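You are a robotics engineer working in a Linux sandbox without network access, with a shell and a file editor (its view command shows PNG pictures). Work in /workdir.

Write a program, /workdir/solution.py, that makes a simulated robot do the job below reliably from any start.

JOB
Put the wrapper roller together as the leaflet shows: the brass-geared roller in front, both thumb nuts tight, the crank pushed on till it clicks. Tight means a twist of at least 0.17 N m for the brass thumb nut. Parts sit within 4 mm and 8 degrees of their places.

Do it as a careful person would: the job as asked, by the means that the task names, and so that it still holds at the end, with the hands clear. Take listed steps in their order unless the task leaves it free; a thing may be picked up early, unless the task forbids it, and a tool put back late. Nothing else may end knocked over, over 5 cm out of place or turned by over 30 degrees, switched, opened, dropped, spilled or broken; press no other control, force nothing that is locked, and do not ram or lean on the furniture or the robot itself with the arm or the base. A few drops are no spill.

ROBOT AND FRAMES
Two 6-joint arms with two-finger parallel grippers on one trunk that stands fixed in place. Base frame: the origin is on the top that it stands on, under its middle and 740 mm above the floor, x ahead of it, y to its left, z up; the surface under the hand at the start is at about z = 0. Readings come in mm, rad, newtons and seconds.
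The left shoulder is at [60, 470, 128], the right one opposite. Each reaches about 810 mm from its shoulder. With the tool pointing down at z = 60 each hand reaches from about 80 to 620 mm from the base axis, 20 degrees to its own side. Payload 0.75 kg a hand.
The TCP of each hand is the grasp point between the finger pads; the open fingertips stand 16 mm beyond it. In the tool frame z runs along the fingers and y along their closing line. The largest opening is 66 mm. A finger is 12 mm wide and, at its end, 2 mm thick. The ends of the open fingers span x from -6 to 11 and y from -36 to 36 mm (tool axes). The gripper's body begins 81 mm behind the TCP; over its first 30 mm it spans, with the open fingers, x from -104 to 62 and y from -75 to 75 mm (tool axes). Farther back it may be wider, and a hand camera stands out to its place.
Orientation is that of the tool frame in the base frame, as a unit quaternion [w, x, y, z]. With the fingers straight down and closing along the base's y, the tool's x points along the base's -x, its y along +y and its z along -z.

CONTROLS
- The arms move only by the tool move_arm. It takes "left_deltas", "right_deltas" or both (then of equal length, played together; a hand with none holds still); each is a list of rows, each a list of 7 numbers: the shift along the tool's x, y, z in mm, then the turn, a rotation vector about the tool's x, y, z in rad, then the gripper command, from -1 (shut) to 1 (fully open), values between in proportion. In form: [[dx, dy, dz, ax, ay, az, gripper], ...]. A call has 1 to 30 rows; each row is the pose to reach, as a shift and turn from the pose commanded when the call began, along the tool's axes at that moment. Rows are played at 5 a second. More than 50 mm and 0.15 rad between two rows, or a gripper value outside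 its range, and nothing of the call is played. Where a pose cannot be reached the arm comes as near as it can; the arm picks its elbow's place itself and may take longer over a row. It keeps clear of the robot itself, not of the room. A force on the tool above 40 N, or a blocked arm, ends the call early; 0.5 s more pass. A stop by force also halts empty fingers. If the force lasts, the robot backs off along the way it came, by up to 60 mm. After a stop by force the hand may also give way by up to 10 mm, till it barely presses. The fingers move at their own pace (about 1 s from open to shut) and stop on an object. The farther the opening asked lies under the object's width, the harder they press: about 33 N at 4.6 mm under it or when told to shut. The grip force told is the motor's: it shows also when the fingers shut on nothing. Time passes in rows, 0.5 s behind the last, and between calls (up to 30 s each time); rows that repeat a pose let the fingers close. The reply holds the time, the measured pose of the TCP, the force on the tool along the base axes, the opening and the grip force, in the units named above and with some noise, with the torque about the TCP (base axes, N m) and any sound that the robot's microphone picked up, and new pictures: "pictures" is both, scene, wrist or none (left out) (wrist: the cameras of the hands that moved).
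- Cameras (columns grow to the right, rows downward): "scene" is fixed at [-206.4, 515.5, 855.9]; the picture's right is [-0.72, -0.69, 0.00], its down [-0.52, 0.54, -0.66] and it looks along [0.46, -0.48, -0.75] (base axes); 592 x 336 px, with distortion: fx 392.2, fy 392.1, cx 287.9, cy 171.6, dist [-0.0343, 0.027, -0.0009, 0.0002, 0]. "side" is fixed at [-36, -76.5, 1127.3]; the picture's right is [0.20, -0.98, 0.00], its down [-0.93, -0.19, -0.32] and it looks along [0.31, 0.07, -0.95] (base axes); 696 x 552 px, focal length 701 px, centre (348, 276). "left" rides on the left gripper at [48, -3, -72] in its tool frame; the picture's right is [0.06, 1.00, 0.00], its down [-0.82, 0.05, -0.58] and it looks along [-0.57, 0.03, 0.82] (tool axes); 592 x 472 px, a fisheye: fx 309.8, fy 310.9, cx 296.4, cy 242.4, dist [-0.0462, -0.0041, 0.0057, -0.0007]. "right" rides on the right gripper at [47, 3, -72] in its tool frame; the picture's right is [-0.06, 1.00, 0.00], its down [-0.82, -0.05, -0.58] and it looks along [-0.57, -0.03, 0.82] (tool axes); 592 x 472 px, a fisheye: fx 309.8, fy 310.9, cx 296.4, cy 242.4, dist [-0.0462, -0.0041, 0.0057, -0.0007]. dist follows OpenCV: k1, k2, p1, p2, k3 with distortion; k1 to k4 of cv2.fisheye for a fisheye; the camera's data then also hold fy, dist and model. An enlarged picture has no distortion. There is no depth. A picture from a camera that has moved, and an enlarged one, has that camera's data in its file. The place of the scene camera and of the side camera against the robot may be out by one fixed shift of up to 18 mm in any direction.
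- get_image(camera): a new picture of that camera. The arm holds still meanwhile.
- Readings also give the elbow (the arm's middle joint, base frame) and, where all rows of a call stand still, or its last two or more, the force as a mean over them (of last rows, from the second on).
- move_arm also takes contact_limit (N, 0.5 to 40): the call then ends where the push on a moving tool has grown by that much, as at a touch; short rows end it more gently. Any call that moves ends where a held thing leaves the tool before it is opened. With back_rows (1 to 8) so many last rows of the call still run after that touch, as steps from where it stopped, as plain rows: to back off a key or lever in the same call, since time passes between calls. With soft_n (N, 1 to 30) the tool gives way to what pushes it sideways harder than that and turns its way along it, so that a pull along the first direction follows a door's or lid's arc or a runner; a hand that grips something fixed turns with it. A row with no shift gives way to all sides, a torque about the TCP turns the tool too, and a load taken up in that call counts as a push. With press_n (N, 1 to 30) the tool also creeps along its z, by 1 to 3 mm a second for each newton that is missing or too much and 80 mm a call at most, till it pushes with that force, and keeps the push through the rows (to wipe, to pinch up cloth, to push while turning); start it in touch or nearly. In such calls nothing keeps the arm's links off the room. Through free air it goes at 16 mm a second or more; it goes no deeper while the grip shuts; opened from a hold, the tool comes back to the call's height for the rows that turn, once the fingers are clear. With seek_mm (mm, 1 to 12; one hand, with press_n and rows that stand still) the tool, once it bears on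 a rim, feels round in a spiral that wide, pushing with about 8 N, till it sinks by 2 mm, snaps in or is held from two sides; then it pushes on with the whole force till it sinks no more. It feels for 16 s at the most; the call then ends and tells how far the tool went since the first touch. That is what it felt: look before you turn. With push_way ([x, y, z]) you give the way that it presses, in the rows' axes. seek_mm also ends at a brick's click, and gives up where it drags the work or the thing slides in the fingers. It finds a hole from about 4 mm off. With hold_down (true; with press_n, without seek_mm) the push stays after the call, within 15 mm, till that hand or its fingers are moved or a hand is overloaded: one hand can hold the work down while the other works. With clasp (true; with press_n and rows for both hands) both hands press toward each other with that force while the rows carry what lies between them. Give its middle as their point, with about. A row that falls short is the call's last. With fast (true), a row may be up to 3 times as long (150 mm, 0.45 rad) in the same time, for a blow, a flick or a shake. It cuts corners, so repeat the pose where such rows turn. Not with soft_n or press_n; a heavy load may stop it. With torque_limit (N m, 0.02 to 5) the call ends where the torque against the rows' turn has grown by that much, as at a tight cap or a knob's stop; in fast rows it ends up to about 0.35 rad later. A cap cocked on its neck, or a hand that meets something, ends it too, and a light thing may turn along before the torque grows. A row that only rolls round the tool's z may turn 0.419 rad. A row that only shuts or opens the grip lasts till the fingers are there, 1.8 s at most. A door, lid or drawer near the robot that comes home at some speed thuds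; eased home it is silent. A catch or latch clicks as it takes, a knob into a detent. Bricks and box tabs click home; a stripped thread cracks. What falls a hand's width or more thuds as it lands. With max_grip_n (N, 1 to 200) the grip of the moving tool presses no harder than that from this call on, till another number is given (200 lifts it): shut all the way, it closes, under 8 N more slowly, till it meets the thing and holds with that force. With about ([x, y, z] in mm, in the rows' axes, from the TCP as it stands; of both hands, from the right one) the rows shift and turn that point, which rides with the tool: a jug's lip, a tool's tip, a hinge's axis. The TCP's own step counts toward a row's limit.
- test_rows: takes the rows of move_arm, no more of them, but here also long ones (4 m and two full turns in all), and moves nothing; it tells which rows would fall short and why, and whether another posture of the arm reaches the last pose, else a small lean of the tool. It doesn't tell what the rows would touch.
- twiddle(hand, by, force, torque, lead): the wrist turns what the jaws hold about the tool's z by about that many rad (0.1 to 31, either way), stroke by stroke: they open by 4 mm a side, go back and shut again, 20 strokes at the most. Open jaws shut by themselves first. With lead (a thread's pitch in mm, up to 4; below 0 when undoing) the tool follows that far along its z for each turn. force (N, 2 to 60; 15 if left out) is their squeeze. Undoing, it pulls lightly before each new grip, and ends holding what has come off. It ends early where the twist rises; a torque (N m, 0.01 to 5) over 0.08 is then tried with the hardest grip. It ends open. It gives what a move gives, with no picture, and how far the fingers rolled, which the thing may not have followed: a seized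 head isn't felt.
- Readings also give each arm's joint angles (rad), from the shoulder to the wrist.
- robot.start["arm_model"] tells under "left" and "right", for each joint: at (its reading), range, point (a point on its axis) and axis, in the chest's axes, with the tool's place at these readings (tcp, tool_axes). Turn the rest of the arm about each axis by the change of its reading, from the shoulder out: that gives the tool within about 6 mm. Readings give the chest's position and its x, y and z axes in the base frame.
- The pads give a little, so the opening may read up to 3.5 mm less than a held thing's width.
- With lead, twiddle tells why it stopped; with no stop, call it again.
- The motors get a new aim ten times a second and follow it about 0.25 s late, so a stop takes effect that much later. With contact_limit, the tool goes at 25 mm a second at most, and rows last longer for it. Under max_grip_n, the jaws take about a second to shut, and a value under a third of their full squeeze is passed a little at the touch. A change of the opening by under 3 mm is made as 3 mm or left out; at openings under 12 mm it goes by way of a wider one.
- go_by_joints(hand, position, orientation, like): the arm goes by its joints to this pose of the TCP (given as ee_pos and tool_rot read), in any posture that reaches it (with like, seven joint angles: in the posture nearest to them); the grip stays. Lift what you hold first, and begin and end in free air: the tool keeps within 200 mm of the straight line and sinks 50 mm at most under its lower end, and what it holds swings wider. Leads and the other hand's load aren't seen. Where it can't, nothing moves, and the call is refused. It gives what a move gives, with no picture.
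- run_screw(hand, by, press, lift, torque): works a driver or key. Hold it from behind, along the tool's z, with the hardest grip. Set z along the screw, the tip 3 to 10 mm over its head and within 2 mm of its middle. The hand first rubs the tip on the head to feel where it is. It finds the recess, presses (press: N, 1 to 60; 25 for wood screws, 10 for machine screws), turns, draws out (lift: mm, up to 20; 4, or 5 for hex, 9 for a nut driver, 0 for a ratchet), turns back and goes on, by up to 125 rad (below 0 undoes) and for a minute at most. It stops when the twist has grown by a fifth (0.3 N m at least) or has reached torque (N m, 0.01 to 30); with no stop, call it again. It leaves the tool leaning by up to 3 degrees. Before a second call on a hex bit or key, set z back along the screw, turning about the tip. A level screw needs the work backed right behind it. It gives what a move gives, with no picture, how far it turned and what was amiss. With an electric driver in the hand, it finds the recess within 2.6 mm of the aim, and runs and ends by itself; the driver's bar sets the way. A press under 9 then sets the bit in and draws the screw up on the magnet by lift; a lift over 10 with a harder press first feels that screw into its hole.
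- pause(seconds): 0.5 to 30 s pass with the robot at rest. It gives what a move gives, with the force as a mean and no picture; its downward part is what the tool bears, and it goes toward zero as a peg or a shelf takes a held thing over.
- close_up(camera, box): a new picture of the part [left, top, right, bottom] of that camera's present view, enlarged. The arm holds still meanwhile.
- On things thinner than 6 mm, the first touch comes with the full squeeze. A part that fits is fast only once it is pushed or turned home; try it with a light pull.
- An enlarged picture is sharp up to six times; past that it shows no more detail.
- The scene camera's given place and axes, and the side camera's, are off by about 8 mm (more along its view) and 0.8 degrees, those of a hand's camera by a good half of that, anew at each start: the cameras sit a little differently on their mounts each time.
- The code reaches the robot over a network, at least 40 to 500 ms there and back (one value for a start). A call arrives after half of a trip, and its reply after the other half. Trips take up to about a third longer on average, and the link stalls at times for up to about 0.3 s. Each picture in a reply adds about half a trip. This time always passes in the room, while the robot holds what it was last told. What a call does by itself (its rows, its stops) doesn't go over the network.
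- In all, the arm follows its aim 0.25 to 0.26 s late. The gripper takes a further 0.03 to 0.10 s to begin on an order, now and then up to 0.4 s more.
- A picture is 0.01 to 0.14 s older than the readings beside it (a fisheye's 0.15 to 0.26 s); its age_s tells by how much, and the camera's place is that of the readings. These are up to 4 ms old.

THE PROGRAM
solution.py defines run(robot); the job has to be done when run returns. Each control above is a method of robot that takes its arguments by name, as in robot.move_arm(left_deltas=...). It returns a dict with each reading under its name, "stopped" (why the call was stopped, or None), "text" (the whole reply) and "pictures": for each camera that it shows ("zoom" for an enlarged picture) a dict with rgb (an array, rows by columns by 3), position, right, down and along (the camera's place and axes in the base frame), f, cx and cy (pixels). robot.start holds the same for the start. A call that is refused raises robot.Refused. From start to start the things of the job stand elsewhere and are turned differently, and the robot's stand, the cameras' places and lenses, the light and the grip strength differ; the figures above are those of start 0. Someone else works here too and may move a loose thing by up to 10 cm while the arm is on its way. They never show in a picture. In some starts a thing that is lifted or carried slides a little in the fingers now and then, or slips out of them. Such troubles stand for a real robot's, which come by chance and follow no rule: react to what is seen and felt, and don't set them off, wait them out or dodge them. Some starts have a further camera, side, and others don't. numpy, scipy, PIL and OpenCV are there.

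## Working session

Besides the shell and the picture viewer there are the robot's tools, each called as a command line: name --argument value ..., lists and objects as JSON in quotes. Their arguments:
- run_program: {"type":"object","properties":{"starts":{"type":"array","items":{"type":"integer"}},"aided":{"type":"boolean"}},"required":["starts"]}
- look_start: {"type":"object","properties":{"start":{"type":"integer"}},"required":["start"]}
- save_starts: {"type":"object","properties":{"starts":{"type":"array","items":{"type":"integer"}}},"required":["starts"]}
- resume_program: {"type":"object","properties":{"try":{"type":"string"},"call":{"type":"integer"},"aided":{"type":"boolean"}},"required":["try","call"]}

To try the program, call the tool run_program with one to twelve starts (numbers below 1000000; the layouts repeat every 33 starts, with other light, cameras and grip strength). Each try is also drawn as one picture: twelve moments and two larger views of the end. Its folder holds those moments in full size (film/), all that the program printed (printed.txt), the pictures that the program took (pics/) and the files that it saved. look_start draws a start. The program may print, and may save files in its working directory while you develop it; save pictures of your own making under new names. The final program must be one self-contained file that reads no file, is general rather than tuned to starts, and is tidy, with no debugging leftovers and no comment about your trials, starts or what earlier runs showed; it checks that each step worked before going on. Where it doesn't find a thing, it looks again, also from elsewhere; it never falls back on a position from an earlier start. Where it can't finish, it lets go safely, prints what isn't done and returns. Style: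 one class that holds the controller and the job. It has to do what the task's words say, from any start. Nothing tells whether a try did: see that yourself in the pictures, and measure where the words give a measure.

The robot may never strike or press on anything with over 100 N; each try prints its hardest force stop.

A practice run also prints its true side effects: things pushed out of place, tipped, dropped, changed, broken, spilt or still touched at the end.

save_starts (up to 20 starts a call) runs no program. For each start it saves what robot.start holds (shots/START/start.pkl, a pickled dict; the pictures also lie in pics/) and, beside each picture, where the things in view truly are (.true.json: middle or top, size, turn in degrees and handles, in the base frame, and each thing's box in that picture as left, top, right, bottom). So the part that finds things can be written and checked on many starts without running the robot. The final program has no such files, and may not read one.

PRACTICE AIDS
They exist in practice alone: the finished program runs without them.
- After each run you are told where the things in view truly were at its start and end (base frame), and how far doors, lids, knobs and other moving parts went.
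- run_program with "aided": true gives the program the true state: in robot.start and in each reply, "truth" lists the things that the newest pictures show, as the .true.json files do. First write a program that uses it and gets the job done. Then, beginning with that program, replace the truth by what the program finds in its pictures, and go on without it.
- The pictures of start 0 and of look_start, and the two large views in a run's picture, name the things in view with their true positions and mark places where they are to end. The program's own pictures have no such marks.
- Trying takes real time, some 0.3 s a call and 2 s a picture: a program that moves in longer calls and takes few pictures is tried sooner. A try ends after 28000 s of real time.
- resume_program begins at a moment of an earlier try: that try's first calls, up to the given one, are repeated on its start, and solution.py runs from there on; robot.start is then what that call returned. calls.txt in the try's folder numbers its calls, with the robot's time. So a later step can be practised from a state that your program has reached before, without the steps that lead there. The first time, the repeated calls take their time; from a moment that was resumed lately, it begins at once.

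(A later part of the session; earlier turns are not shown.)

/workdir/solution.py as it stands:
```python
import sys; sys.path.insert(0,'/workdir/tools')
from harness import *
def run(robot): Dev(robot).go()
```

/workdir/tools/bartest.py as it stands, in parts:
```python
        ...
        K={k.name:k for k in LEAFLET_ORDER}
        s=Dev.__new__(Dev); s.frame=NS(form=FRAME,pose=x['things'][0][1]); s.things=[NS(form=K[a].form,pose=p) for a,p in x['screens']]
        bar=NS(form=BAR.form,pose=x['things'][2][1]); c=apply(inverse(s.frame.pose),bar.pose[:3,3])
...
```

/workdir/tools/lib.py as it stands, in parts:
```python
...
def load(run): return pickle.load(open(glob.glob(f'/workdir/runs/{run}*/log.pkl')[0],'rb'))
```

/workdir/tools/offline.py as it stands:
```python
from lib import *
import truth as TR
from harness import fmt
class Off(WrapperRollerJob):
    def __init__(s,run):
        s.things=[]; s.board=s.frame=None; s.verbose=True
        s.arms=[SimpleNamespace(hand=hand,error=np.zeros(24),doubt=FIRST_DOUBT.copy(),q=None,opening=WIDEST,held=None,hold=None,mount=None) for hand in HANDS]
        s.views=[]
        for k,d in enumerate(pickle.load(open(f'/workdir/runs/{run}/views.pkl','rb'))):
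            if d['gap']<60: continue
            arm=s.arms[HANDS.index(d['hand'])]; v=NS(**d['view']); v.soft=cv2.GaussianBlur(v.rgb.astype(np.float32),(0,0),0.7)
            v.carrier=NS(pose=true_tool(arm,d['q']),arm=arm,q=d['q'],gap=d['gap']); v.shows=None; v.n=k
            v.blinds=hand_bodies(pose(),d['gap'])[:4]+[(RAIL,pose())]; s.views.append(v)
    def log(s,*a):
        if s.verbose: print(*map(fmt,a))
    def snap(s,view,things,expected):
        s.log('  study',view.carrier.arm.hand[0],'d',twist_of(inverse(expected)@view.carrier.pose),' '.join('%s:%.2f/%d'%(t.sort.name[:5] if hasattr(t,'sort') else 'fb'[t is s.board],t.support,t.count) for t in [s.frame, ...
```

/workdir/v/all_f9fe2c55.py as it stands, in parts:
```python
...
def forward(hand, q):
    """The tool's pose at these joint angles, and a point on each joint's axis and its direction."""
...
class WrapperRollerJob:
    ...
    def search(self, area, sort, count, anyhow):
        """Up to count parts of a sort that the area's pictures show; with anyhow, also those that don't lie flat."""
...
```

```bash
cd /workdir && cat src/e_control.py | tail -n +271; cat src/f_plan.py
```

```text
            raise RuntimeError(f'no free way for the {arm.hand} arm')
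        self.follow(arm, best_path, 0.7 if arm.held else 1.0, learn=0.5)

    @staticmethod
    def home(arm):
        return joints_for(arm.hand, pose((290, -SIGN[arm.hand] * 450, 270), pointing(0)))

    def park(self, arm):
        if np.abs(arm.q - self.home(arm)).max() > 0.1:
            self.travel(arm, self.home(arm))

    # ------------------------------------------------------------ looking

    def look(self, *arms):
        """Pictures from these hands, taken once the arms have come to rest."""
        self.note(self.robot.pause(seconds=0.5))
        for arm in arms:
            picture, partner = self.robot.get_image(camera=arm.hand)['pictures'][arm.hand], self.other(arm)
            if arm.mount is None:
                arm.mount = inverse(arm.read) @ camera_in(picture)
            carrier = SimpleNamespace(pose=self.tool(arm), arm=arm, q=arm.q, gap=arm.gap)
            blinds = hand_bodies(self.tool(partner), partner.gap) + link_bodies(partner.hand, partner.q)
            blinds = [(form, inverse(carrier.pose) @ place) for form, place in blinds]
            arm.view = make_view(picture, carrier, arm.mount, hand_bodies(pose(), arm.gap)[:4] + [(RAIL, pose())] + blinds)
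            self.keep(arm.view)  # DEV
        return [arm.view for arm in arms]

    def calibrate_camera(self, arm, views):
        """Finds where the camera truly sits on the hand, from the fingers in its pictures."""
        camera, fingers, copies = SimpleNamespace(pose=arm.mount), [], []
        for view in views:
            places = {side: finger_place(side, view.carrier.gap) for side in BOTH}
            shows = [SimpleNamespace(form=FINGER_ENDS[side], pose=places[side]) for side in BOTH]
            roots = [(FINGER_ROOTS[side], inverse(arm.mount) @ places[side]) for side in BOTH]
            copies.append(SimpleNamespace(**{**vars(view), 'carrier': camera, 'mount': pose(), 'blinds': roots, 'shows': shows}))
            fingers += shows
        fit(copies, fingers, [belief(camera, arm.mount, spread((2.3, 2.3, 5), 0.4))], reaches=(40, 25, 12, 6, 3), spacing=4)
        self.log('mount', arm.hand, twist_of(inverse(arm.mount) @ camera.pose), [f.support for f in fingers])  # DEV
        if np.mean([finger.support for finger in fingers]) < 0.5:
            return False
        arm.mount = camera.pose
        for view in views:
            view.mount = arm.mount
        return True

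    @staticmethod
    def carrier_belief(view):
        arm, q = view.carrier.arm, view.carrier.q
        slopes = error_slopes(arm, q)
        return belief(view.carrier, true_tool(arm, q), slopes @ arm.doubt @ slopes.T)

    def study(self, views, things=(), beliefs=(), reaches=(12, 5, 3), learn=True):
        """Fits pictures to the frame, the board and these things, and corrects the arms' errors by them."""
        before, known = self.frame.pose, [self.carrier_belief(view) for view in views]
        screens = [thing for thing in self.things if not any(thing is one for one in things)]
        screens.append(SimpleNamespace(form=STUDS, pose=self.frame.pose))
        standing = belief(self.frame, before, self.frame.covariance + FRAME_CREEP)
        fit(views, [self.frame, self.board, *things], [*known, standing, *beliefs], reaches, screens)
        self.snap(views, things, [prior.mean for prior in known])  # DEV
        self.place_frame(self.frame.pose if self.frame.support > 0.5 else before)
        if learn and (self.frame.support > 0.5 or self.frame.count < 40):
            for prior in known:
                carrier, arm = prior.holder, prior.holder.arm
                gain = arm.doubt @ error_slopes(arm, carrier.q).T @ prior.weight
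                arm.error = arm.error + gain @ twist_of(inverse(prior.mean) @ carrier.pose)
                arm.doubt = arm.doubt + gain @ (carrier.covariance - np.linalg.inv(prior.weight)) @ gain.T

    def place_frame(self, place):
        """Notes where the frame stands, with all that is seated in it."""
        self.frame.pose = flat(place)
        for thing in self.things:
            if thing.seat is not None:
                thing.pose = self.frame.pose @ thing.seat

    def find_frame(self, view):
        """Where a picture shows the frame, and where the hand then is as seen from the frame; None if it doesn't show."""
        known, found = self.carrier_belief(view), []
        for _, place in matches(search_area([view], None, *MIDDLE), STAND, STAND.rests)[:4]:
            frame, view.carrier.pose = SimpleNamespace(form=FRAME, pose=place), known.mean
            fit([view], [frame], [known, belief(frame, place, FRAME_LOST)], (20, 10, 5, 3))
            found.append((frame.support, flat(frame.pose), inverse(frame.pose) @ view.carrier.pose))
            self.log('  frame', frame.support, frame.count, frame.pose)  # DEV
        best = max(found, key=lambda one: one[0], default=(0,))
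        return best[1:] if best[0] > 0.7 else None

    def check_frame(self):
        """Looks from above whether the frame has been pushed out of its place, and follows it."""
        before, (x, y, _) = self.frame.pose, self.frame.pose[:3, 3]
        arm = self.arms[int(y < 0)]
        view = self.overlook(arm, (x - 45, y - SIGN[arm.hand] * 90), SIGN[arm.hand] * 55)
        if view is None:
            return
        known, found = self.carrier_belief(view), []
        for shift, angle in [(0 * X, 0), *itertools.product((15 * X, -15 * X, 15 * Y, -15 * Y), (7, -7))]:
            view.carrier.pose = known.mean
            self.place_frame(before @ pose(shift, turn(Z * angle * DEG)))
            fit([view], [self.frame], [known, belief(self.frame, self.frame.pose, FRAME_LOST)], (20, 10, 5, 3), self.things)
            found.append((self.frame.support + 0.1 * (not found), self.frame.pose))
        support, place = max(found, key=lambda one: one[0])
        self.log('  frame check', support, inverse(before) @ place)  # DEV
        view.carrier.pose, self.frame.covariance = known.mean, FRAME_DOUBT
        self.place_frame(place if support > 0.5 and apart(place, before, 100) > 4 else before)
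        self.study([view])

    def set_gauge(self, views, sightings):
        """Fixes the frame and the board in the robot's axes, from one picture of each hand."""
        place = flat(between(sightings[0][0], sightings[1][0], 0.5))
        self.frame = SimpleNamespace(form=FRAME, pose=place)
        self.board = SimpleNamespace(form=BOARD, pose=place)
        for view, (_, hand) in zip(views, sightings):
            view.carrier.pose = place @ hand
        beliefs = [belief(self.frame, place, FRAME_DOUBT), belief(self.board, place, spread((5, 5, 0.1), (0.04, 0.04, 1)))]
        fit(views, [self.frame, self.board], beliefs + [self.carrier_belief(view) for view in views])
        self.frame.pose, self.board.pose = flat(self.frame.pose), flat(self.board.pose)
        self.study(views, reaches=(3,))

    def centre_gauge(self):
        """Shifts all that is known so that the shoulders, as the pictures have placed them, are where they belong."""
        left, right = (apply(foot_shift(arm), SHOULDER[arm.hand]) for arm in self.arms)
        middle = flat(pose((left + right) / 2, np.c_[np.cross(unit(left - right), Z), unit(left - right), Z]))
        shift = pose(SHOULDER['left'] * X) @ inverse(middle)
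        self.frame.pose, self.board.pose = shift @ self.frame.pose, shift @ self.board.pose
        for arm in self.arms:
            arm.error[FOOT] = twist_of(pose(-SHOULDER[arm.hand]) @ shift @ foot_shift(arm) @ pose(SHOULDER[arm.hand]))

    def fixed_screens(self):
        return [self.frame, SimpleNamespace(form=LEAFLET, pose=self.board.pose)]

    def lying_guesses(self, area, sort):
        """Likely poses of a part on the bare table or board."""
        occupied = [(thing.sort.bulk, thing.pose) for thing in self.things] + [(STAND.bulk, self.frame.pose), *FIXTURES]
        return (match for match in matches(area, sort, sort.rests) if not overlaps(sort.bulk, match[1], occupied))

    def propped_guesses(self, area, sort):
        """Likely poses of a part on top of other things or against them."""
        props, known = [body for body in self.obstacles() if body[0] is not BOARD], []
        for score, place in matches(area, sort, propped(sort)):
            if all(apart(place, other) > 12 for other in known) and -7 < clearance([(sort.form, place)], props) < 7:
                known.append(place)
                yield score, place

    def candidate(self, views, sort, place, is_propped=False, instead_of=None):
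        """A part fitted from a guess to the best of these pictures, with its merit."""
        thing = SimpleNamespace(sort=sort, form=sort.form, pose=place, seat=None, tight=False, propped=is_propped)
        screens = [self.frame] + [other for other in self.things if other is not instead_of]
        views = sorted(views, key=lambda view: -len(visible_edges(view, thing, screens, 4).index))[:4]
        for reaches in ((8, 5), (5, 3)):
            means, doubt = self.expected(thing)
            refit(views, thing, screens, means, doubt, reaches=reaches, spacing=3)
        edges = (0.7 * thing.support + 0.3 * thing.detail) * thing.count / (thing.count + 8)
        thing.merit = edges ** 1.5 * tint_share(views, thing, screens) ** 0.3 * (0.9 if is_propped else 1)
        self.log('  candidate', sort.name, is_propped, thing.support, thing.detail, thing.count, thing.merit, thing.pose)  # DEV
        return thing

    def sort_out_nut(self, views, nut):
        """A nut looks much the same however it lies, so every way is tried."""
        if not nut.propped:
            options = [self.candidate(views, NUT, place, instead_of=nut) for place in [nut.pose, *tumbled(NUT, nut.pose)]]
            nut.pose = max(options, key=lambda option: option.merit * (1.1 if option is options[0] else 1)).pose

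    def expected(self, thing):
        """The poses that a part that isn't held may have near the one it is thought to have, and their covariance."""
        if thing.propped or lowest(thing.form, thing.pose) > BOARD_TOP + 4:
            return [thing.pose], spread(3, 5)
        return resting(thing.sort, thing.pose, self.board)

    def search(self, area, sort, count, anyhow):
        """Up to count parts of a sort that the area's pictures show; with anyhow, also those that don't lie flat."""
        guesses = [(*guess, False) for guess in itertools.islice(self.lying_guesses(area, sort), 3 + 2 * count)]
        guesses += [(*guess, True) for guess in itertools.islice(self.propped_guesses(area, sort), 10 * anyhow)]
        found, taken = [], []
        for (score, place, is_propped), twin in itertools.product(guesses, sort.twins):
            found.append(self.candidate(area.views, sort, place @ twin, is_propped))
            found[-1].merit *= score ** 0.3
        for thing in sorted(found, key=lambda one: -one.merit):
            if (thing.merit > 0.3 and clearance([(sort.form, thing.pose)], self.obstacles()) > -6
                    and not overlaps(sort.bulk, thing.pose, [(sort.bulk, other.pose) for other in taken])):
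                taken.append(thing)
        return taken[:count]

    def viewpoint(self, arm, target, heading, distance=340.0):
        """Readings at which the camera looks steeply down at a point on the table; None out of reach."""
        for lean, turned in itertools.product((-15, 0, 12), (0, 40, -40)):
            q = readings_for(arm, aimed(pointing(heading + turned, lean), (*target[:2], 0), distance))
            if q is not None:
                return q
        return None

    def overlook(self, arm, target, heading):
        """A picture of the table round a point; None if that is out of reach."""
        q = self.viewpoint(arm, target, heading)
        if q is None:
            return None
        self.park(self.other(arm))
        arm.opening = WIDEST
        self.travel(arm, q)
        return self.look(arm)[0]

    def survey(self, turned=0):
        """Pictures of the whole table from both hands, those of the middle first."""
        views = {arm.hand: [self.overlook(arm, (x, -SIGN[arm.hand] * y), -SIGN[arm.hand] * (heading + turned))
                            for (x, y), heading in SURVEY] for arm in self.arms}
        return [view for pair in zip(*views.values()) for view in pair if view]

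    def get_bearings(self):
        """Places the cameras on the hands, and the frame and the board among the arms."""
        views = self.survey()
        for arm in self.arms:
            if not self.calibrate_camera(arm, [view for view in views if view.carrier.arm is arm]):
                raise RuntimeError(f'the {arm.hand} camera does not show its fingers')
        sightings = [self.find_frame(view) for view in views[:2]]
        if None in sightings:
            raise RuntimeError('the frame was not found')
        self.set_gauge(views[:2], sightings)
        for view in views[2:]:
            view.carrier.pose = self.carrier_belief(view).mean
            self.study([view], reaches=(25, 12, 5, 3))
        self.centre_gauge()
        for view in views:
            view.carrier.pose = self.carrier_belief(view).mean
            self.study([view], reaches=(5, 3), learn=False)
        self.take_stock(views, TABLE)

    def take_stock(self, views, bounds, lost=None):
        """Searches the pictures for all parts that aren't known; a lost sort may have fallen anyhow, even into a seat."""
        area = search_area(views, self.board, *bounds, self.fixed_screens() + self.things)
        for sort in SEARCH_ORDER:
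            missing = len(sort.seats) - sum(thing.sort is sort for thing in self.things)
            for thing in self.search(area, sort, missing, sort is lost) if missing else ():
                if sort is NUT and lost is NUT:
                    self.sort_out_nut(views, thing)
                if any(seated(sort, self.frame.pose @ target.seat, thing.pose) for target in self.seat_targets(sort)):
                    thing.seat = inverse(self.frame.pose) @ thing.pose
                self.things.append(thing)

    # ------------------------------------------------------------ choosing a hand, a hold and a way

    def access(self, arm, hold, place, route, obstacles, play):
        """The cost of having a part in this hold at place, coming or going by route, and the opening to use there.

        play lists by how much the fingers might open, the best first."""
        tool = place @ hold.tool
        stops = [tool @ pose(-Z * BACK * share) for share in (0, 0.4, 1)] + [moved(tool, shift) for shift in route]
        postures = [readings_for(arm, stop) for stop in stops]
        if any(q is None for q in postures):
            return np.inf, None
        if clearance(link_bodies(arm.hand, postures[0]), [body for body in obstacles if body is not own_foot(arm.hand)]) < 10:
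            return np.inf, None
        cost = max(strain(q) for q in postures) + 2.5 * sum(apart(tool, miss) < 14 for miss in arm.misses)
        cost += (36 - clearance([(PALM, forward(arm.hand, postures[0])[0])], [own_foot(arm.hand)], 36)) / 3
        cost += 2 * (4 - clearance([(PALM, tool)], obstacles, 4))
        best = np.inf, None
        for rank, extra in enumerate(play):
            opening, room = min(hold.width + extra, WIDEST), 5.0
            for k, stop in enumerate(stops):
                bodies = hand_bodies(stop, opening if k < 3 else hold.width)
                room = min(clearance(bodies, obstacles, room), *(lowest(*body) for body in bodies))
                if room < -2:
                    break
            else:
                cramped = (5 - room) ** 2 / 12 + 5 * max(0, 0.4 - room)
                best = min(best, (cost + 0.4 * rank + cramped, opening), key=lambda one: one[0])
                if room > 3:
                    break
        return best

    def seat_targets(self, sort):
        """The free seats of a sort, in every way round that the part can sit there."""
        taken = [thing.seat[:3, 3] for thing in self.things if thing.seat is not None]
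        route = sort.route @ self.frame.pose[:3, :3].T
        return [SimpleNamespace(seat=seat @ flip, place=self.frame.pose @ seat @ flip @ sort.poise, route=route,
                                drop=sort.drop, cost=rank / 2 + sort.swing * np.linalg.norm(turn_of(flip[:3, :3])),
                                leads_on=lambda: True)
                for rank, seat in enumerate(sort.seats) for flip in sort.turns
                if all(np.linalg.norm(seat[:3, 3] - other) > 12 for other in taken)]

    def delivery(self, arm, hold, targets, obstacles, limit=np.inf):
        """The cheapest way to leave a part held so at one of the targets; None if none is cheaper than limit."""
        best = None
        for target in (target for target in targets if target.seat is None or hold.cost < INTERIM):
            way = -unit(target.route[-1])
            for drop in range(0, target.drop + 1, 3):
                if target.cost + drop / 12 >= limit:
                    break
                cost, opening = self.access(arm, hold, moved(target.place, -way * drop), target.route + way * drop,
                                            obstacles, (14, 8, 5))
                if cost + target.cost + drop / 12 < limit and target.leads_on():
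                    limit = cost + target.cost + drop / 12
                    best = SimpleNamespace(target=target, drop=drop, opening=opening, cost=limit)
        return best

    def spot_targets(self, thing, obstacles, go_on=True):
        """Free places for a part before the frame or beside where it lay; with go_on, those from which a hand could take
        it on to a seat."""
        def can_take(place, options):
            return not go_on or any(self.access(arm, hold, place, [LIFT * Z], obstacles, (24, 16))[0] < 3
                                    for _, arm, hold in options)

        sort, seats, targets = thing.sort, self.seat_targets(thing.sort) * go_on, []
        onward = [(arm, hold, self.delivery(arm, hold, seats, obstacles)) for arm in self.arms for hold in sort.holds]
        onward = [(arm, hold, hold.cost + leave.cost) for arm, hold, leave in onward if leave]
        others = [body for body in obstacles if body[0] is not BOARD]
        places = [self.board.pose @ pose((x, y, 0), turn(Z * yaw * DEG)) @ rest
                  for (x, y), rest, yaw in itertools.product(SPOTS, sort.rests, range(0, 360, 30))]
        places += [resting(sort, moved(thing.origin, 35 * way), self.board)[0][0] for way in (X, -X, Y, -Y)]
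        for place in places:
            under = ground(self.board, apply(place, sort.form.corners))
            place = moved(place, Z * (under.max() - lowest(sort.form, place)))
            room = clearance([(sort.bulk, place)], others, 30)
            if under.min() < under.max() or room < 10:
                continue
            options = []
            for arm, hold, cost in onward:
                tool = place @ hold.tool
                q = readings_for(arm, tool @ pose(-Z * BACK)) if tool[2, 2] < -0.5 else None
                options += [] if q is None else [(cost + strain(q), arm, hold)]
            options.sort(key=lambda option: option[0])
            if options or not go_on:
                leads_on = functools.cache(functools.partial(can_take, place, options[:3]))
                targets.append(SimpleNamespace(seat=None, place=place, route=np.array([20 * Z]), drop=0, leads_on=leads_on,
                                               cost=sum(option[0] for option in options[:1]) + (30 - room) / 10))
        return sorted(targets, key=lambda target: target.cost)

    def choose(self, thing, targets, obstacles):
        """The best hand and hold for taking a part to one of the targets; None if there is none."""
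        best, limit = None, np.inf
        for hold, arm in itertools.product(sorted(thing.sort.holds, key=lambda one: one.cost), self.arms):
            if hold.cost >= limit:
                break
            cost, opening = self.access(arm, hold, thing.pose, [LIFT * Z], obstacles, (24, 16, 10))
            leave = self.delivery(arm, hold, targets, obstacles, limit - hold.cost - cost) if opening else None
            if leave:
                limit = hold.cost + cost + leave.cost
                best = SimpleNamespace(arm=arm, hold=hold, opening=opening, leave=leave, cost=limit)
        return best

    def plan(self, thing, choose, may_mount=True):
        """What choose makes of a part's seats, or, if that is too awkward, of the places from which it can go on,
        or else of any free place."""
        obstacles = self.obstacles([thing])
        direct = choose(self.seat_targets(thing.sort), obstacles) if may_mount else None
        if direct and direct.cost < 10:
            return direct
        options = [option for option in (direct, choose(self.spot_targets(thing, obstacles), obstacles)) if option]
        if not options:
            return choose(self.spot_targets(thing, obstacles, False), obstacles)
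        return min(options, key=lambda option: option.cost - 2 * (option is direct))
```

```bash
cd /workdir && sed -i 's/s=Dev.__new__(Dev); s.frame/s=Dev.__new__(Dev); s.log=lambda *a:0; s.frame/' tools/bartest.py && time python3 tools/bartest.py 041 2>&1 | cut -c1-260
```

```text
041_start118 h104 0>0/0/0 e0.3 h111 0>0/0/0 e0.3 S136 0>0/0/0 e0.7 h153 1>1/1/1 e0.4 h157 1>1/1/1 e0.4 S179 0>0/0/0 e0.8
041_start134 h113 -1>-1/-1/-1 e0.3 S135 0>0/0/0 e0.9 h152 0>0/0/0 e0.3 h157 1>1/1/1 e0.3 S180 0>0/0/-1 e0.8
041_start138 h110 0>0/0/-1 e0.3 h118 15>0/16/-1 e0.1 h128 17>-1/16/-2 e0.1 S148 15>0/15/0 e0.2 h169 1>1/1/0 e0.4 S194 1>1/1/0 e0.9
041_start140 h106 -1>-1/-1/-1 e0.4 h112 -1>-1/-1/-1 e0.3 S131 0>0/0/0 e0.7 h149 0>0/0/0 e0.2 h155 -1>0/0/0 e0.2 S179 0>0/0/0 e0.8
041_start142 h104 1>1/1/1 e0.2 h108 1>1/1/1 e0.3 S128 0>0/1/0 e0.8 h147 0>0/0/0 e0.3 h152 0>0/0/0 e0.3 S176 1>1/1/1 e0.7
041_start145 h109 0>0/4/0 e0.3 h113 0>0/0/0 e0.2 S132 -1>-1/-1/-1 e0.7 h148 1>1/1/1 e0.3 h152 0>0/1/0 e0.3 S172 1>1/1/1 e0.8
041_start146 h104 -1>-1/-1/-1 e0.4 h111 0>0/0/0 e0.2 S131 -1>-1/-1/-1 e0.8 h149 0>0/0/-1 e0.3 h155 0>0/0/0 e0.3 S177 0>0/0/0 e0.8
041_start147 h110 0>0/0/0 e0.4 h118 0>0/0/0 e0.3 S136 0>0/0/0 e0.7 h154 1>1/1/1 e0.3 h159 1>1/11/1 e0.2 S182 1>1/1/1 e0.8
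041_start157 h104 0>0/0/0 e0.4 h109 -1>-1/0/-1 e0.2 S131 -1>-1/-1/-1 e0.9 h164 0>1/1/0 e0.2 h168 1>1/1/1 e0.3 S190 -1>0/0/0 e0.8 S194 1>0/1/0 e0.8
041_start158 h109 -1>-1/3/-1 e0.3 h117 2>-1/3/-1 e0.2 S141 -1>0/0/-1 e0.4 S145 0>0/0/0 e0.5 h165 0>0/0/0 e0.4 h173 0>-1/0/-16 e0.1 S191 0>0/0/-1 e0.9 h208 1>1/2/1 e0.4 h213 0>0/1/0 e0.3 S234 0>0/1/0 e0.8
real	1m9.273s
user	1m9.425s
sys	0m0.174s
```

```bash
cd /workdir && awk '$1>=520 && $1<=640' runs/043_start145/log.txt | grep -v "study\|MARK" | cut -c1-210 | head -70
```

```text
 523  815     roll -0.00 [-1.11 88.37 164.45] 2.75 45.80 -0.05 
 530  830     roll 5.20 [-0.26 90.74 161.20] -2.44 21.50 0.07 
 532  834     roll -5.08 [-2.10 91.98 161.31] 2.62 37.50 -0.08 
 536  844     roll 5.20 [-0.62 90.65 158.16] -2.56 21.50 0.03 
 538  849     roll -5.08 [-0.48 89.91 161.66] 2.50 37.50 -0.02 
 542  858     roll 5.20 [-0.33 90.90 155.83] -2.68 21.50 0.06 
 544  862     roll -5.43 [-0.50 90.57 159.42] 2.74 37.50 -0.05 
 546  871     roll 5.20 [0.83 90.58 158.05] -2.44 21.80 0.11 
 548  876     roll -5.08 [0.05 90.72 156.78] 2.62 37.80 -0.03 
 550  884     roll 5.20 [-0.06 90.58 156.66] -2.56 21.50 0.12 
 552  888     roll -5.08 [-0.40 90.17 157.04] 2.50 37.50 -0.07 
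 554  895     roll 5.20 [0.07 90.57 156.90] -2.68 21.50 0.06 
 556  900     roll -5.44 [-0.59 90.52 157.92] 2.74 37.50 -0.02 
 558  908     roll 5.20 [-0.37 90.91 156.91] -2.44 21.50 0.09 
 560  913     roll -5.08 [-0.78 90.15 156.81] 2.62 37.50 -0.07 
 562  916     roll 5.20 [-0.66 90.58 156.81] 1.69 21.80 -0.28 stopped in row 5 (left hand): the torque grew by the amount 
 565  920     roll -0.83 [-0.27 89.66 165.67] 2.51 37.80 -0.08 
 569  925   nut 0.90 0.49 0.41 0.19 T[0, 90, 142] yaw -62 tilt 0 T[0, -90, 142] yaw -100 tilt 0 frame [415.0, -36.0] -90
 569  925 TROUBLE a nut did not get tight
 573  935   frame check 1.07 [-0.2 -0.4 0.0 -0.0 0.0 0.1]
 579  948     roll 0.00 [-5.22 85.51 173.48] 2.77 45.80 -0.07 
 584  953     roll 5.20 [0.79 85.75 157.30] 2.66 21.00 -0.30 stopped in row 3 (left hand): the torque grew by the amount 
 587  956     roll 0.03 [-0.30 87.87 157.36] 2.64 38.00 0.03 
 589  959     roll 0.60 [-4.76 82.41 158.90] 2.04 18.20 0.01 
 591  963 stopped left stopped in row 7 (left hand): the force on the tool passed its limit at 40 N (the readings are from after the stop); the commanded pose is now the measured one
 591  963 TROUBLE the left arm was stopped: stopped in row 7 (left hand): the force on the tool passed its limit at 40 N (the readings are from after the stop); the commanded pose is now the measured one
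 596  974   frame check 1.05 [-0.2 0.1 0.0 0.0 0.0 0.1]
 602  986     roll 0.00 [-3.97 86.67 166.21] 2.75 46.50 -0.04 
 608  994     roll 5.20 [-0.61 90.36 156.17] 2.71 22.20 -0.16 stopped in row 2 (left hand): the torque grew by the amount 
 611  997     roll 0.08 [-0.00 91.07 153.50] 2.65 38.20 0.07 
 617 1005     roll 0.60 [-0.61 91.07 156.18] 2.14 21.80 -0.25 stopped in row 6 (left hand): the torque grew by the amount 
 623 1014   nut 0.90 0.42 0.52 -0.49 T[0, 90, 142] yaw -71 tilt 0 T[0, -90, 142] yaw -100 tilt 0 frame [415.0, -36.0] -90
 623 1014 PLAN guard [375.9 -246.3 7.1 -0.0 0.0 -0.1] right 3.53 open 48 to [281.9 0.5 8.0 -0.0 -0.0 -90.3] 0 38
 627 1024   seen [0.5 0.9 0.0 0.2 -0.1 -0.4]
 630 1028     step 10.99 [-0.25 0.16 -0.44] [0.00 0.00 0.00] [-0.10 0.60 2.90]
 631 1028     step 0.94 [-0.08 0.31 -0.17] [0.00 0.00 0.00] [1.40 2.60 1.80]
 631 1028   at grasp [0.1 0.3 -0.8 0.2 -0.1 0.1]
 632 1030   shut [0.2 0.2 -0.0 0.3 -0.0 -0.1] 23.20
 633 1031 DELIVER guard right 3.53 to [281.9 0.5 8.0 -0.0 -0.0 -90.3] 0 38
 635 1043   lookout 64 0.89
 640 1052   hold [-0.0 -0.0 -0.1 -0.2 -0.1 -0.3] 23.20 at [-135.4 47.8 76.0 0.1 -0.4 -89.9] T[-135, 48, 76] yaw 180 tilt 1 frame [415.0, -36.0] -90
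```

```bash
cd /workdir && for r in runs/043_*; do grep -v "study\|MARK" $r/log.txt | grep -B4 "did not get tight" | grep -v "TROUBLE\|^--" | cut -c1-105 | sed "s/^/${r:14} /"; done | head -60
```

```text
145  444  704     roll -5.08 [-0.44 -91.24 158.16] -2.62 38.50 -0.06 
145  446  708     roll 5.20 [-0.56 -89.71 158.34] -1.06 22.20 -0.16 stopped in row 8 (right hand): the torque
145  449  711     roll -1.45 [0.33 -90.50 164.79] -2.51 38.20 -0.08 
145  453  716   nut 0.73 -0.13 0.14 0.28 T[-140, -85, 17] yaw -90 tilt 0 T[0, -90, 142] yaw -83 tilt 0 frame 
145  560  913     roll -5.08 [-0.78 90.15 156.81] 2.62 37.50 -0.07 
145  562  916     roll 5.20 [-0.66 90.58 156.81] 1.69 21.80 -0.28 stopped in row 5 (left hand): the torque gr
145  565  920     roll -0.83 [-0.27 89.66 165.67] 2.51 37.80 -0.08 
145  569  925   nut 0.90 0.49 0.41 0.19 T[0, 90, 142] yaw -62 tilt 0 T[0, -90, 142] yaw -100 tilt 0 frame [41
149  463  835     roll -5.08 [0.80 -90.43 158.04] -2.62 38.60 -0.10 
149  465  840     roll 5.20 [-0.09 -90.12 158.06] -0.07 21.60 -0.32 stopped in row 11 (right hand): the torqu
149  468  844     roll -2.44 [0.46 -90.18 165.18] -2.52 37.50 -0.07 
149  472  849   nut 0.90 -0.56 0.22 -0.24 T[-150, -33, 17] yaw 61 tilt 0 T[0, -90, 142] yaw -22 tilt 0 frame 
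149  585 1084     roll -5.08 [-0.75 89.62 155.24] 2.62 38.60 -0.07 
149  587 1088     roll 5.20 [-0.44 89.32 155.39] 1.14 22.10 -0.14 stopped in row 8 (left hand): the torque gr
149  590 1092     roll -1.37 [-0.04 90.64 165.02] 2.52 38.10 -0.07 
149  594 1098   nut 0.84 -0.02 -0.29 0.18 T[0, 90, 142] yaw 10 tilt 0 T[0, -90, 142] yaw -28 tilt 0 frame [41
150  435  685     roll 5.20 [-0.42 -90.35 157.94] 2.44 22.60 0.12 
150  437  689     roll -5.08 [-0.87 -89.61 160.77] -2.62 38.50 -0.07 
150  442  695     roll 5.20 [-1.58 -90.15 147.85] -1.98 22.60 -0.02 stopped in row 4 (right hand): the torque
150  448  701   nut 0.84 -0.45 -0.24 0.30 T[0, -90, 142] yaw -37 tilt 0 T[-123, -191, 17] yaw 34 tilt 0 frame
150  562  914     roll -5.08 [1.06 89.03 158.93] 2.62 37.70 -0.04 
150  564  919     roll 5.20 [-1.74 89.34 158.62] 0.94 21.80 -0.32 stopped in row 9 (left hand): the torque gr
150  567  922     roll -1.57 [1.63 86.83 167.04] 2.53 37.60 -0.08 
150  571  927   nut 0.81 0.20 -0.17 0.13 T[0, -90, 142] yaw -81 tilt 0 T[0, 90, 142] yaw 113 tilt 0 frame [41
153  456  813     roll -5.08 [-0.99 -90.64 157.90] -2.62 37.50 -0.05 
153  458  817     roll 5.20 [-0.42 -90.97 157.75] -0.93 21.90 -0.39 stopped in row 9 (right hand): the torque
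153  461  821     roll -1.58 [1.48 -89.79 165.55] -2.52 37.50 -0.11 
153  465  826   nut 0.77 -0.01 -0.14 0.05 T[-140, -85, 17] yaw -90 tilt 0 T[0, -90, 142] yaw -85 tilt 0 frame
154  564  942     roll -5.08 [-0.29 90.29 158.92] 2.61 38.40 -0.07 
154  566  946     roll 5.20 [-1.02 90.05 158.51] 0.94 22.10 -0.16 stopped in row 9 (left hand): the torque gr
154  569  949     roll -1.57 [0.35 91.04 165.55] 2.51 37.70 -0.05 
154  573  954   nut 0.87 -0.14 0.22 0.01 T[0, 90, 142] yaw -94 tilt 0 T[0, -90, 142] yaw -164 tilt 0 frame [4
155  485  813     roll -5.08 [-0.15 -91.09 159.26] -2.61 38.40 -0.02 
155  489  820     roll 5.20 [-1.31 -90.67 157.71] 0.13 21.80 -0.27 stopped in row 12 (right hand): the torque
155  492  824     roll -2.64 [1.88 -92.28 164.47] -2.51 37.40 -0.10 
155  496  829   nut 0.90 -0.46 -0.01 0.22 T[-132, -16, 17] yaw 34 tilt 0 T[0, -90, 142] yaw 112 tilt 0 frame 
```

```bash
cd /workdir && ls runs/043_start145 | grep -v "look\|mark"; grep -nE "^ *(57[7-9]|58[0-9]|59[0-3])\b" runs/043_start145/calls.txt | cut -c1-220; python3 - <<'EOF'
import sys; sys.path.insert(0,'/workdir/tools')
from frommark import *
T=pickle.load(open('runs/043_start145/dev.pkl','rb'))['traces']
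for t in T:
    if 515<=t['n']<=612 and t['hand']=='left':
        a=forward('left',t['q'])[0][:3,3]; g=forward('left',t['goal'])[0][:3,3]
        print(t['n'],a.round(1),(a-g).round(1),(t['sag']*1000).round(0),t['ways'],t['force'])
EOF
```

```text
calls.txt
dev.pkl
film
film.png
log.txt
pics
printed.txt
solution.py
577:577 946.5 s pause
578:578 946.6 s get_image
579:579 947.5 s move_arm
580:580 948.8 s move_arm
581:581 950.3 s move_arm
582:582 951.1 s move_arm
583:583 952.2 s move_arm
584:584 953.2 s move_arm
585:585 954.0 s move_arm
586:586 954.9 s move_arm
587:587 955.7 s move_arm
588:588 956.9 s move_arm
589:589 959.4 s move_arm
590:590 960.8 s move_arm
591:591 962.8 s move_arm
592:592 964.5 s move_arm
593:593 968.7 s move_arm
520 [414.7  44.1 161.2] [-0.5 -0.9 -7.8] [ -0.  -9. -11.   3.   1.   3.] [-0.  1. -1.  0. -1. -0.] [-3.4, 4.5, -0.1]
524 [414.6  43.  153. ] [-1.5 -1.5 -3.8] [ -1. -10. -23.   2.   9.   3.] [ 1. -1.  1.  1. -1.  1.] [6.2, -6.4, -0.2]
525 [416.1  45.2 153.2] [ 0.   0.7 -3.6] [ -3. -16. -22.  -2.   9.  -2.] [ 1. -1.  1.  1. -1.  1.] [1.1, -0.4, -3.1]
526 [416.4  43.7 157.9] [ 0.4 -0.8  1.1] [ -2. -19. -23.  -3.   8.  -2.] [ 1. -1.  1.  1. -1.  1.] [12.8, -14.2, 4.7]
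527 [415.   45.9 160.5] [-1.   1.4  3.7] [ -2. -14. -30.  -3.  15.  -1.] [ 1. -1.  1.  1. -1.  1.] [-3.1, 4.1, -2.9]
533 [415.7  43.9 157.1] [-0.1 -0.6 -0.4] [ -2. -10. -31.  -2.  12.   1.] [ 1. -1.  1.  1. -1.  1.] [13.1, -13.8, 2.4]
539 [416.1  44.9 155.8] [ 0.3  0.5 -1.1] [ -3.  -9. -35.  -2.  17.   1.] [ 1. -1.  1.  1. -1.  1.] [9.9, -10.3, 2.3]
566 [398.5  65.  226.3] [-1.3  1.7 12.6] [ -2. -14. -29.  -2.  11.  -3.] [ 0.  1. -1. -0.  1. -0.] [-10.5, 12.3, -5.9]
570 [284.5 453.2 282.5] [-5.5  3.2 12.5] [ -2. -14. -29.  -2.  11.  -3.] [-1. -1.  1. -1. -1. -1.] [3.6, -1.9, 4.3]
576 [410.2  40.6 170.1] [-5.2 -4.6  0.4] [ 11.   6. -23. -10.   7.   3.] [ 1.  1. -1.  1.  1.  1.] [-8.9, 11.6, -5.2]
580 [417.   43.8 153.9] [ 0.6 -0.9  0.3] [ 4. -1. -8. -9. -3. -1.] [ 1. -1.  1.  1. -1.  1.] [-2.9, 4.1, -4.9]
581 [416.6  43.9 154.1] [ 0.2 -0.8  0.6] [ 2. -4. -2. -4. -3. -4.] [ 1. -1.  1.  1. -1.  1.] [11.3, -11.7, 3.6]
592 [401.2  49.  189.7] [-0.3 -0.2 -3.7] [  2.   1. -10.  -3.   5.  -5.] [ 0.  1. -1. -0.  1. -0.] [-10.1, 12.0, -5.6]
593 [289.8 450.1 273.2] [-0.2  0.1  3.2] [  2.   1. -10.  -3.   5.  -5.] [-1. -1.  1. -1. -1. -1.] [3.9, -0.4, 3.4]
599 [411.7  42.2 163. ] [-3.7 -3.  -6.5] [ 6.  5. -8. -8.  6.  2.] [-0.  1. -1.  0. -1. -0.] [-10.6, 11.6, -4.6]
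603 [417.1  43.3 150.4] [ 0.8 -1.7 -3. ] [ 2. -7.  4. -9. -3.  3.] [ 1. -1.  1.  1. -1.  1.] [12.0, -13.6, 2.7]
604 [416.2  45.8 150.5] [-0.1  0.9 -2.9] [  1. -20.  20.  -8.  -9.   2.] [ 1. -1.  1.  1. -1.  1.] [7.7, -7.1, 0.2]
605 [416.5  44.9 155.1] [ 0.3 -0.   1.7] [  2. -25.  24.  -9. -14.   3.] [ 1. -1.  1.  1. -1.  1.] [11.2, -11.5, 3.0]
612 [416.1  45.6 156.1] [-0.2  0.7  2.5] [  2. -22.  21.  -9. -11.   3.] [ 1. -1.  1.  1. -1.  1.] [11.6, -13.4, 3.3]
```

```bash
cd /workdir && grep -h "torque grew" runs/0[23]*/log.txt | grep -o "stopped in row.*" | sed 's/row [0-9]*/row N/; s/left\|right/H/' | awk '{print length($0)": "$0}' | sort | uniq -c | sort -rn | cut -c1-330 | head; grep -h "stopped" runs/043_start155/log.txt | grep -v torque | cut -c1-400 | head -3
```

```text
     75 56: stopped in row N (H hand): the torque grew by the amount
     25 57: stopped in row N (H hand): the torque grew by the amount 
      5 55: stopped in row N (H hand): the torque grew by the amoun
      1 106: stopped in row N (H hand): the torque grew by the amount asked; the commanded pose is now the measured one
 392  626 stopped left stopped in row 6 (left hand): the held thing left the tool; the commanded pose is now the measured one
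 392  626 TROUBLE the left arm was stopped: stopped in row 6 (left hand): the held thing left the tool; the commanded pose is now the measured one
```

```bash
cd /workdir && for r in runs/043_* runs/041_*; do grep -v "study\|MARK" $r/log.txt | grep "roll " | python3 -c "
import sys,re
L=[(re.search(r'roll (\S+) \[(\S+) (\S+) (\S+)\]',l).groups(),'stopped' in l,int(l.split()[0])) for l in sys.stdin]
o=[]
for k in range(1,len(L)-1):
    if L[k][1] and L[k+1][2]-L[k][2]<=3: o.append('%.0f>%.0f>%.0f'%(float(L[k-1][0][3]),float(L[k][0][3]),float(L[k+1][0][3])))
print('$r'[5:],' '.join(o))"; done
```

```text
043_start138 157>157>163 157>157>157 157>157>161
043_start145 158>158>165 179>157>157 157>157>166 173>157>157 166>156>154
043_start148 159>159>164 158>152>161
043_start149 158>158>165 179>155>154 155>155>165 177>157>157
043_start150 174>158>158 159>159>167 174>156>155
043_start152 155>155>162 156>156>160
043_start153 158>158>166 180>154>154 154>158>154 155>155>161
043_start154 156>156>162 159>159>166 171>158>158
043_start155 159>158>164 176>159>159 156>156>157
043_start175 158>158>162 161>153>161 159>155>155
041_start118 153>154>164 153>153>159
041_start134 154>153>159 153>152>159
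041_start138 169>150>154 152>153>158 154>154>162
041_start140 153>153>160 152>155>161
041_start142 154>154>158 154>154>154 159>150>157
041_start145 152>152>156 154>154>154 156>151>155 151>153>154
041_start146 152>152>160 152>152>157
041_start147 153>153>158 164>150>158 153>153>153
041_start157 154>154>159 160>151>157 174>151>152 151>153>156 151>153>154
041_start158 169>150>156 154>154>153 151>151>157
```

```bash
cd /workdir && cat tools/plantest.py | head -40; cat tools/ed.py; cat tools/build.py
```

```text
import sys; sys.path.insert(0,'/workdir/tools')
from offline import *
def world(s):
    j=Off.__new__(Off); j.things=[]; j.verbose=False
    j.arms=[NS(hand=hand,error=np.zeros(24),q=None,opening=WIDEST,held=None,hold=None,misses=[]) for hand in HANDS]
    T=TR.things(s); fr=[t for t in T if 'frame' in t['name']][0]
    o=np.array(fr['centre'])-(0,14,77); j.frame=NS(form=FRAME,pose=pose(o)); j.board=NS(form=BOARD,pose=pose(o))
    K={'pan':PAN,'bar':BAR,'drive':DRIVE,'idler':IDLER,'block':BLOCK,'nut':NUT,'guard':GUARD,'hopper':HOPPER,'crank':CRANK}
    for t in T:
        k=[v for n,v in K.items() if n in t['name'].split()]
        if not k: continue
        k=k[0]; R=turn(Z*(t['yaw']+90)*DEG)
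        if k in(DRIVE,IDLER): R=np.eye(3)
        elif k is CRANK: R=turn(-Y*90*DEG)
        elif t['tilt']>60: R=R@turn((Y if k is BAR else X)*90*DEG)
        P=pose(np.array(t['centre'])-R@k.form.centre,R)
        j.things.append(NS(sort=k,form=k.form,pose=P,seat=None,tilt=t['tilt']))
    return j
if __name__=='__main__':
  for s in map(int,sys.argv[1:]):
    j=world(s); out=[]; t0=time.time()
    for sort in LEAFLET_ORDER:
        for th in [t for t in j.things if t.sort is sort]:
            txt=sort.name[:4]+':'
            for leg in range(3):
                th.origin=th.pose; p=j.plan(th,functools.partial(j.choose,th))
                if not p: txt+='FAIL'; break
                tl=p.leave.target.place@p.hold.tool
                txt+='%s%.1f/%d%s '%(p.arm.hand[0],p.cost,np.degrees(np.arccos(-tl[2,2])),'d%d'%p.leave.drop if p.leave.drop else '')
                th.pose=p.leave.target.place; th.seat=p.leave.target.seat
                if th.seat is not None: break
            if th.seat is None: th.seat=j.seat_targets(sort)[0].seat; th.pose=j.frame.pose@th.seat
            out.append(txt.strip())
    print(s,j.frame.pose[:2,3].astype(int),' | '.join(out),'%.0fs'%(time.time()-t0),flush=True)
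def sub(path,a,b,cnt=1):
    path='/workdir/src/'+path if '/' not in path else path
    s=open(path).read()
    assert a in s,(path,a)
    open(path,'w').write(s.replace(a,b,cnt))
def between(path,a,b,new):
    path='/workdir/src/'+path if '/' not in path else path
    s=open(path).read(); i=s.index(a); j=s.index(b,i+1) if b else len(s)
    open(path,'w').write(s[:i]+new+s[j:])
"""writes the final solution.py from src/"""
import glob,re,sys
src=''.join(open(f).read() for f in sorted(glob.glob('/workdir/src/*.py')))
src=''.join(l for l in src.splitlines(True) if not l.rstrip().endswith('# DEV'))
src=re.sub(r'\n{4,}','\n\n\n',src)
open(sys.argv[1] if len(sys.argv)>1 else '/workdir/solution.py','w').write(src)
```

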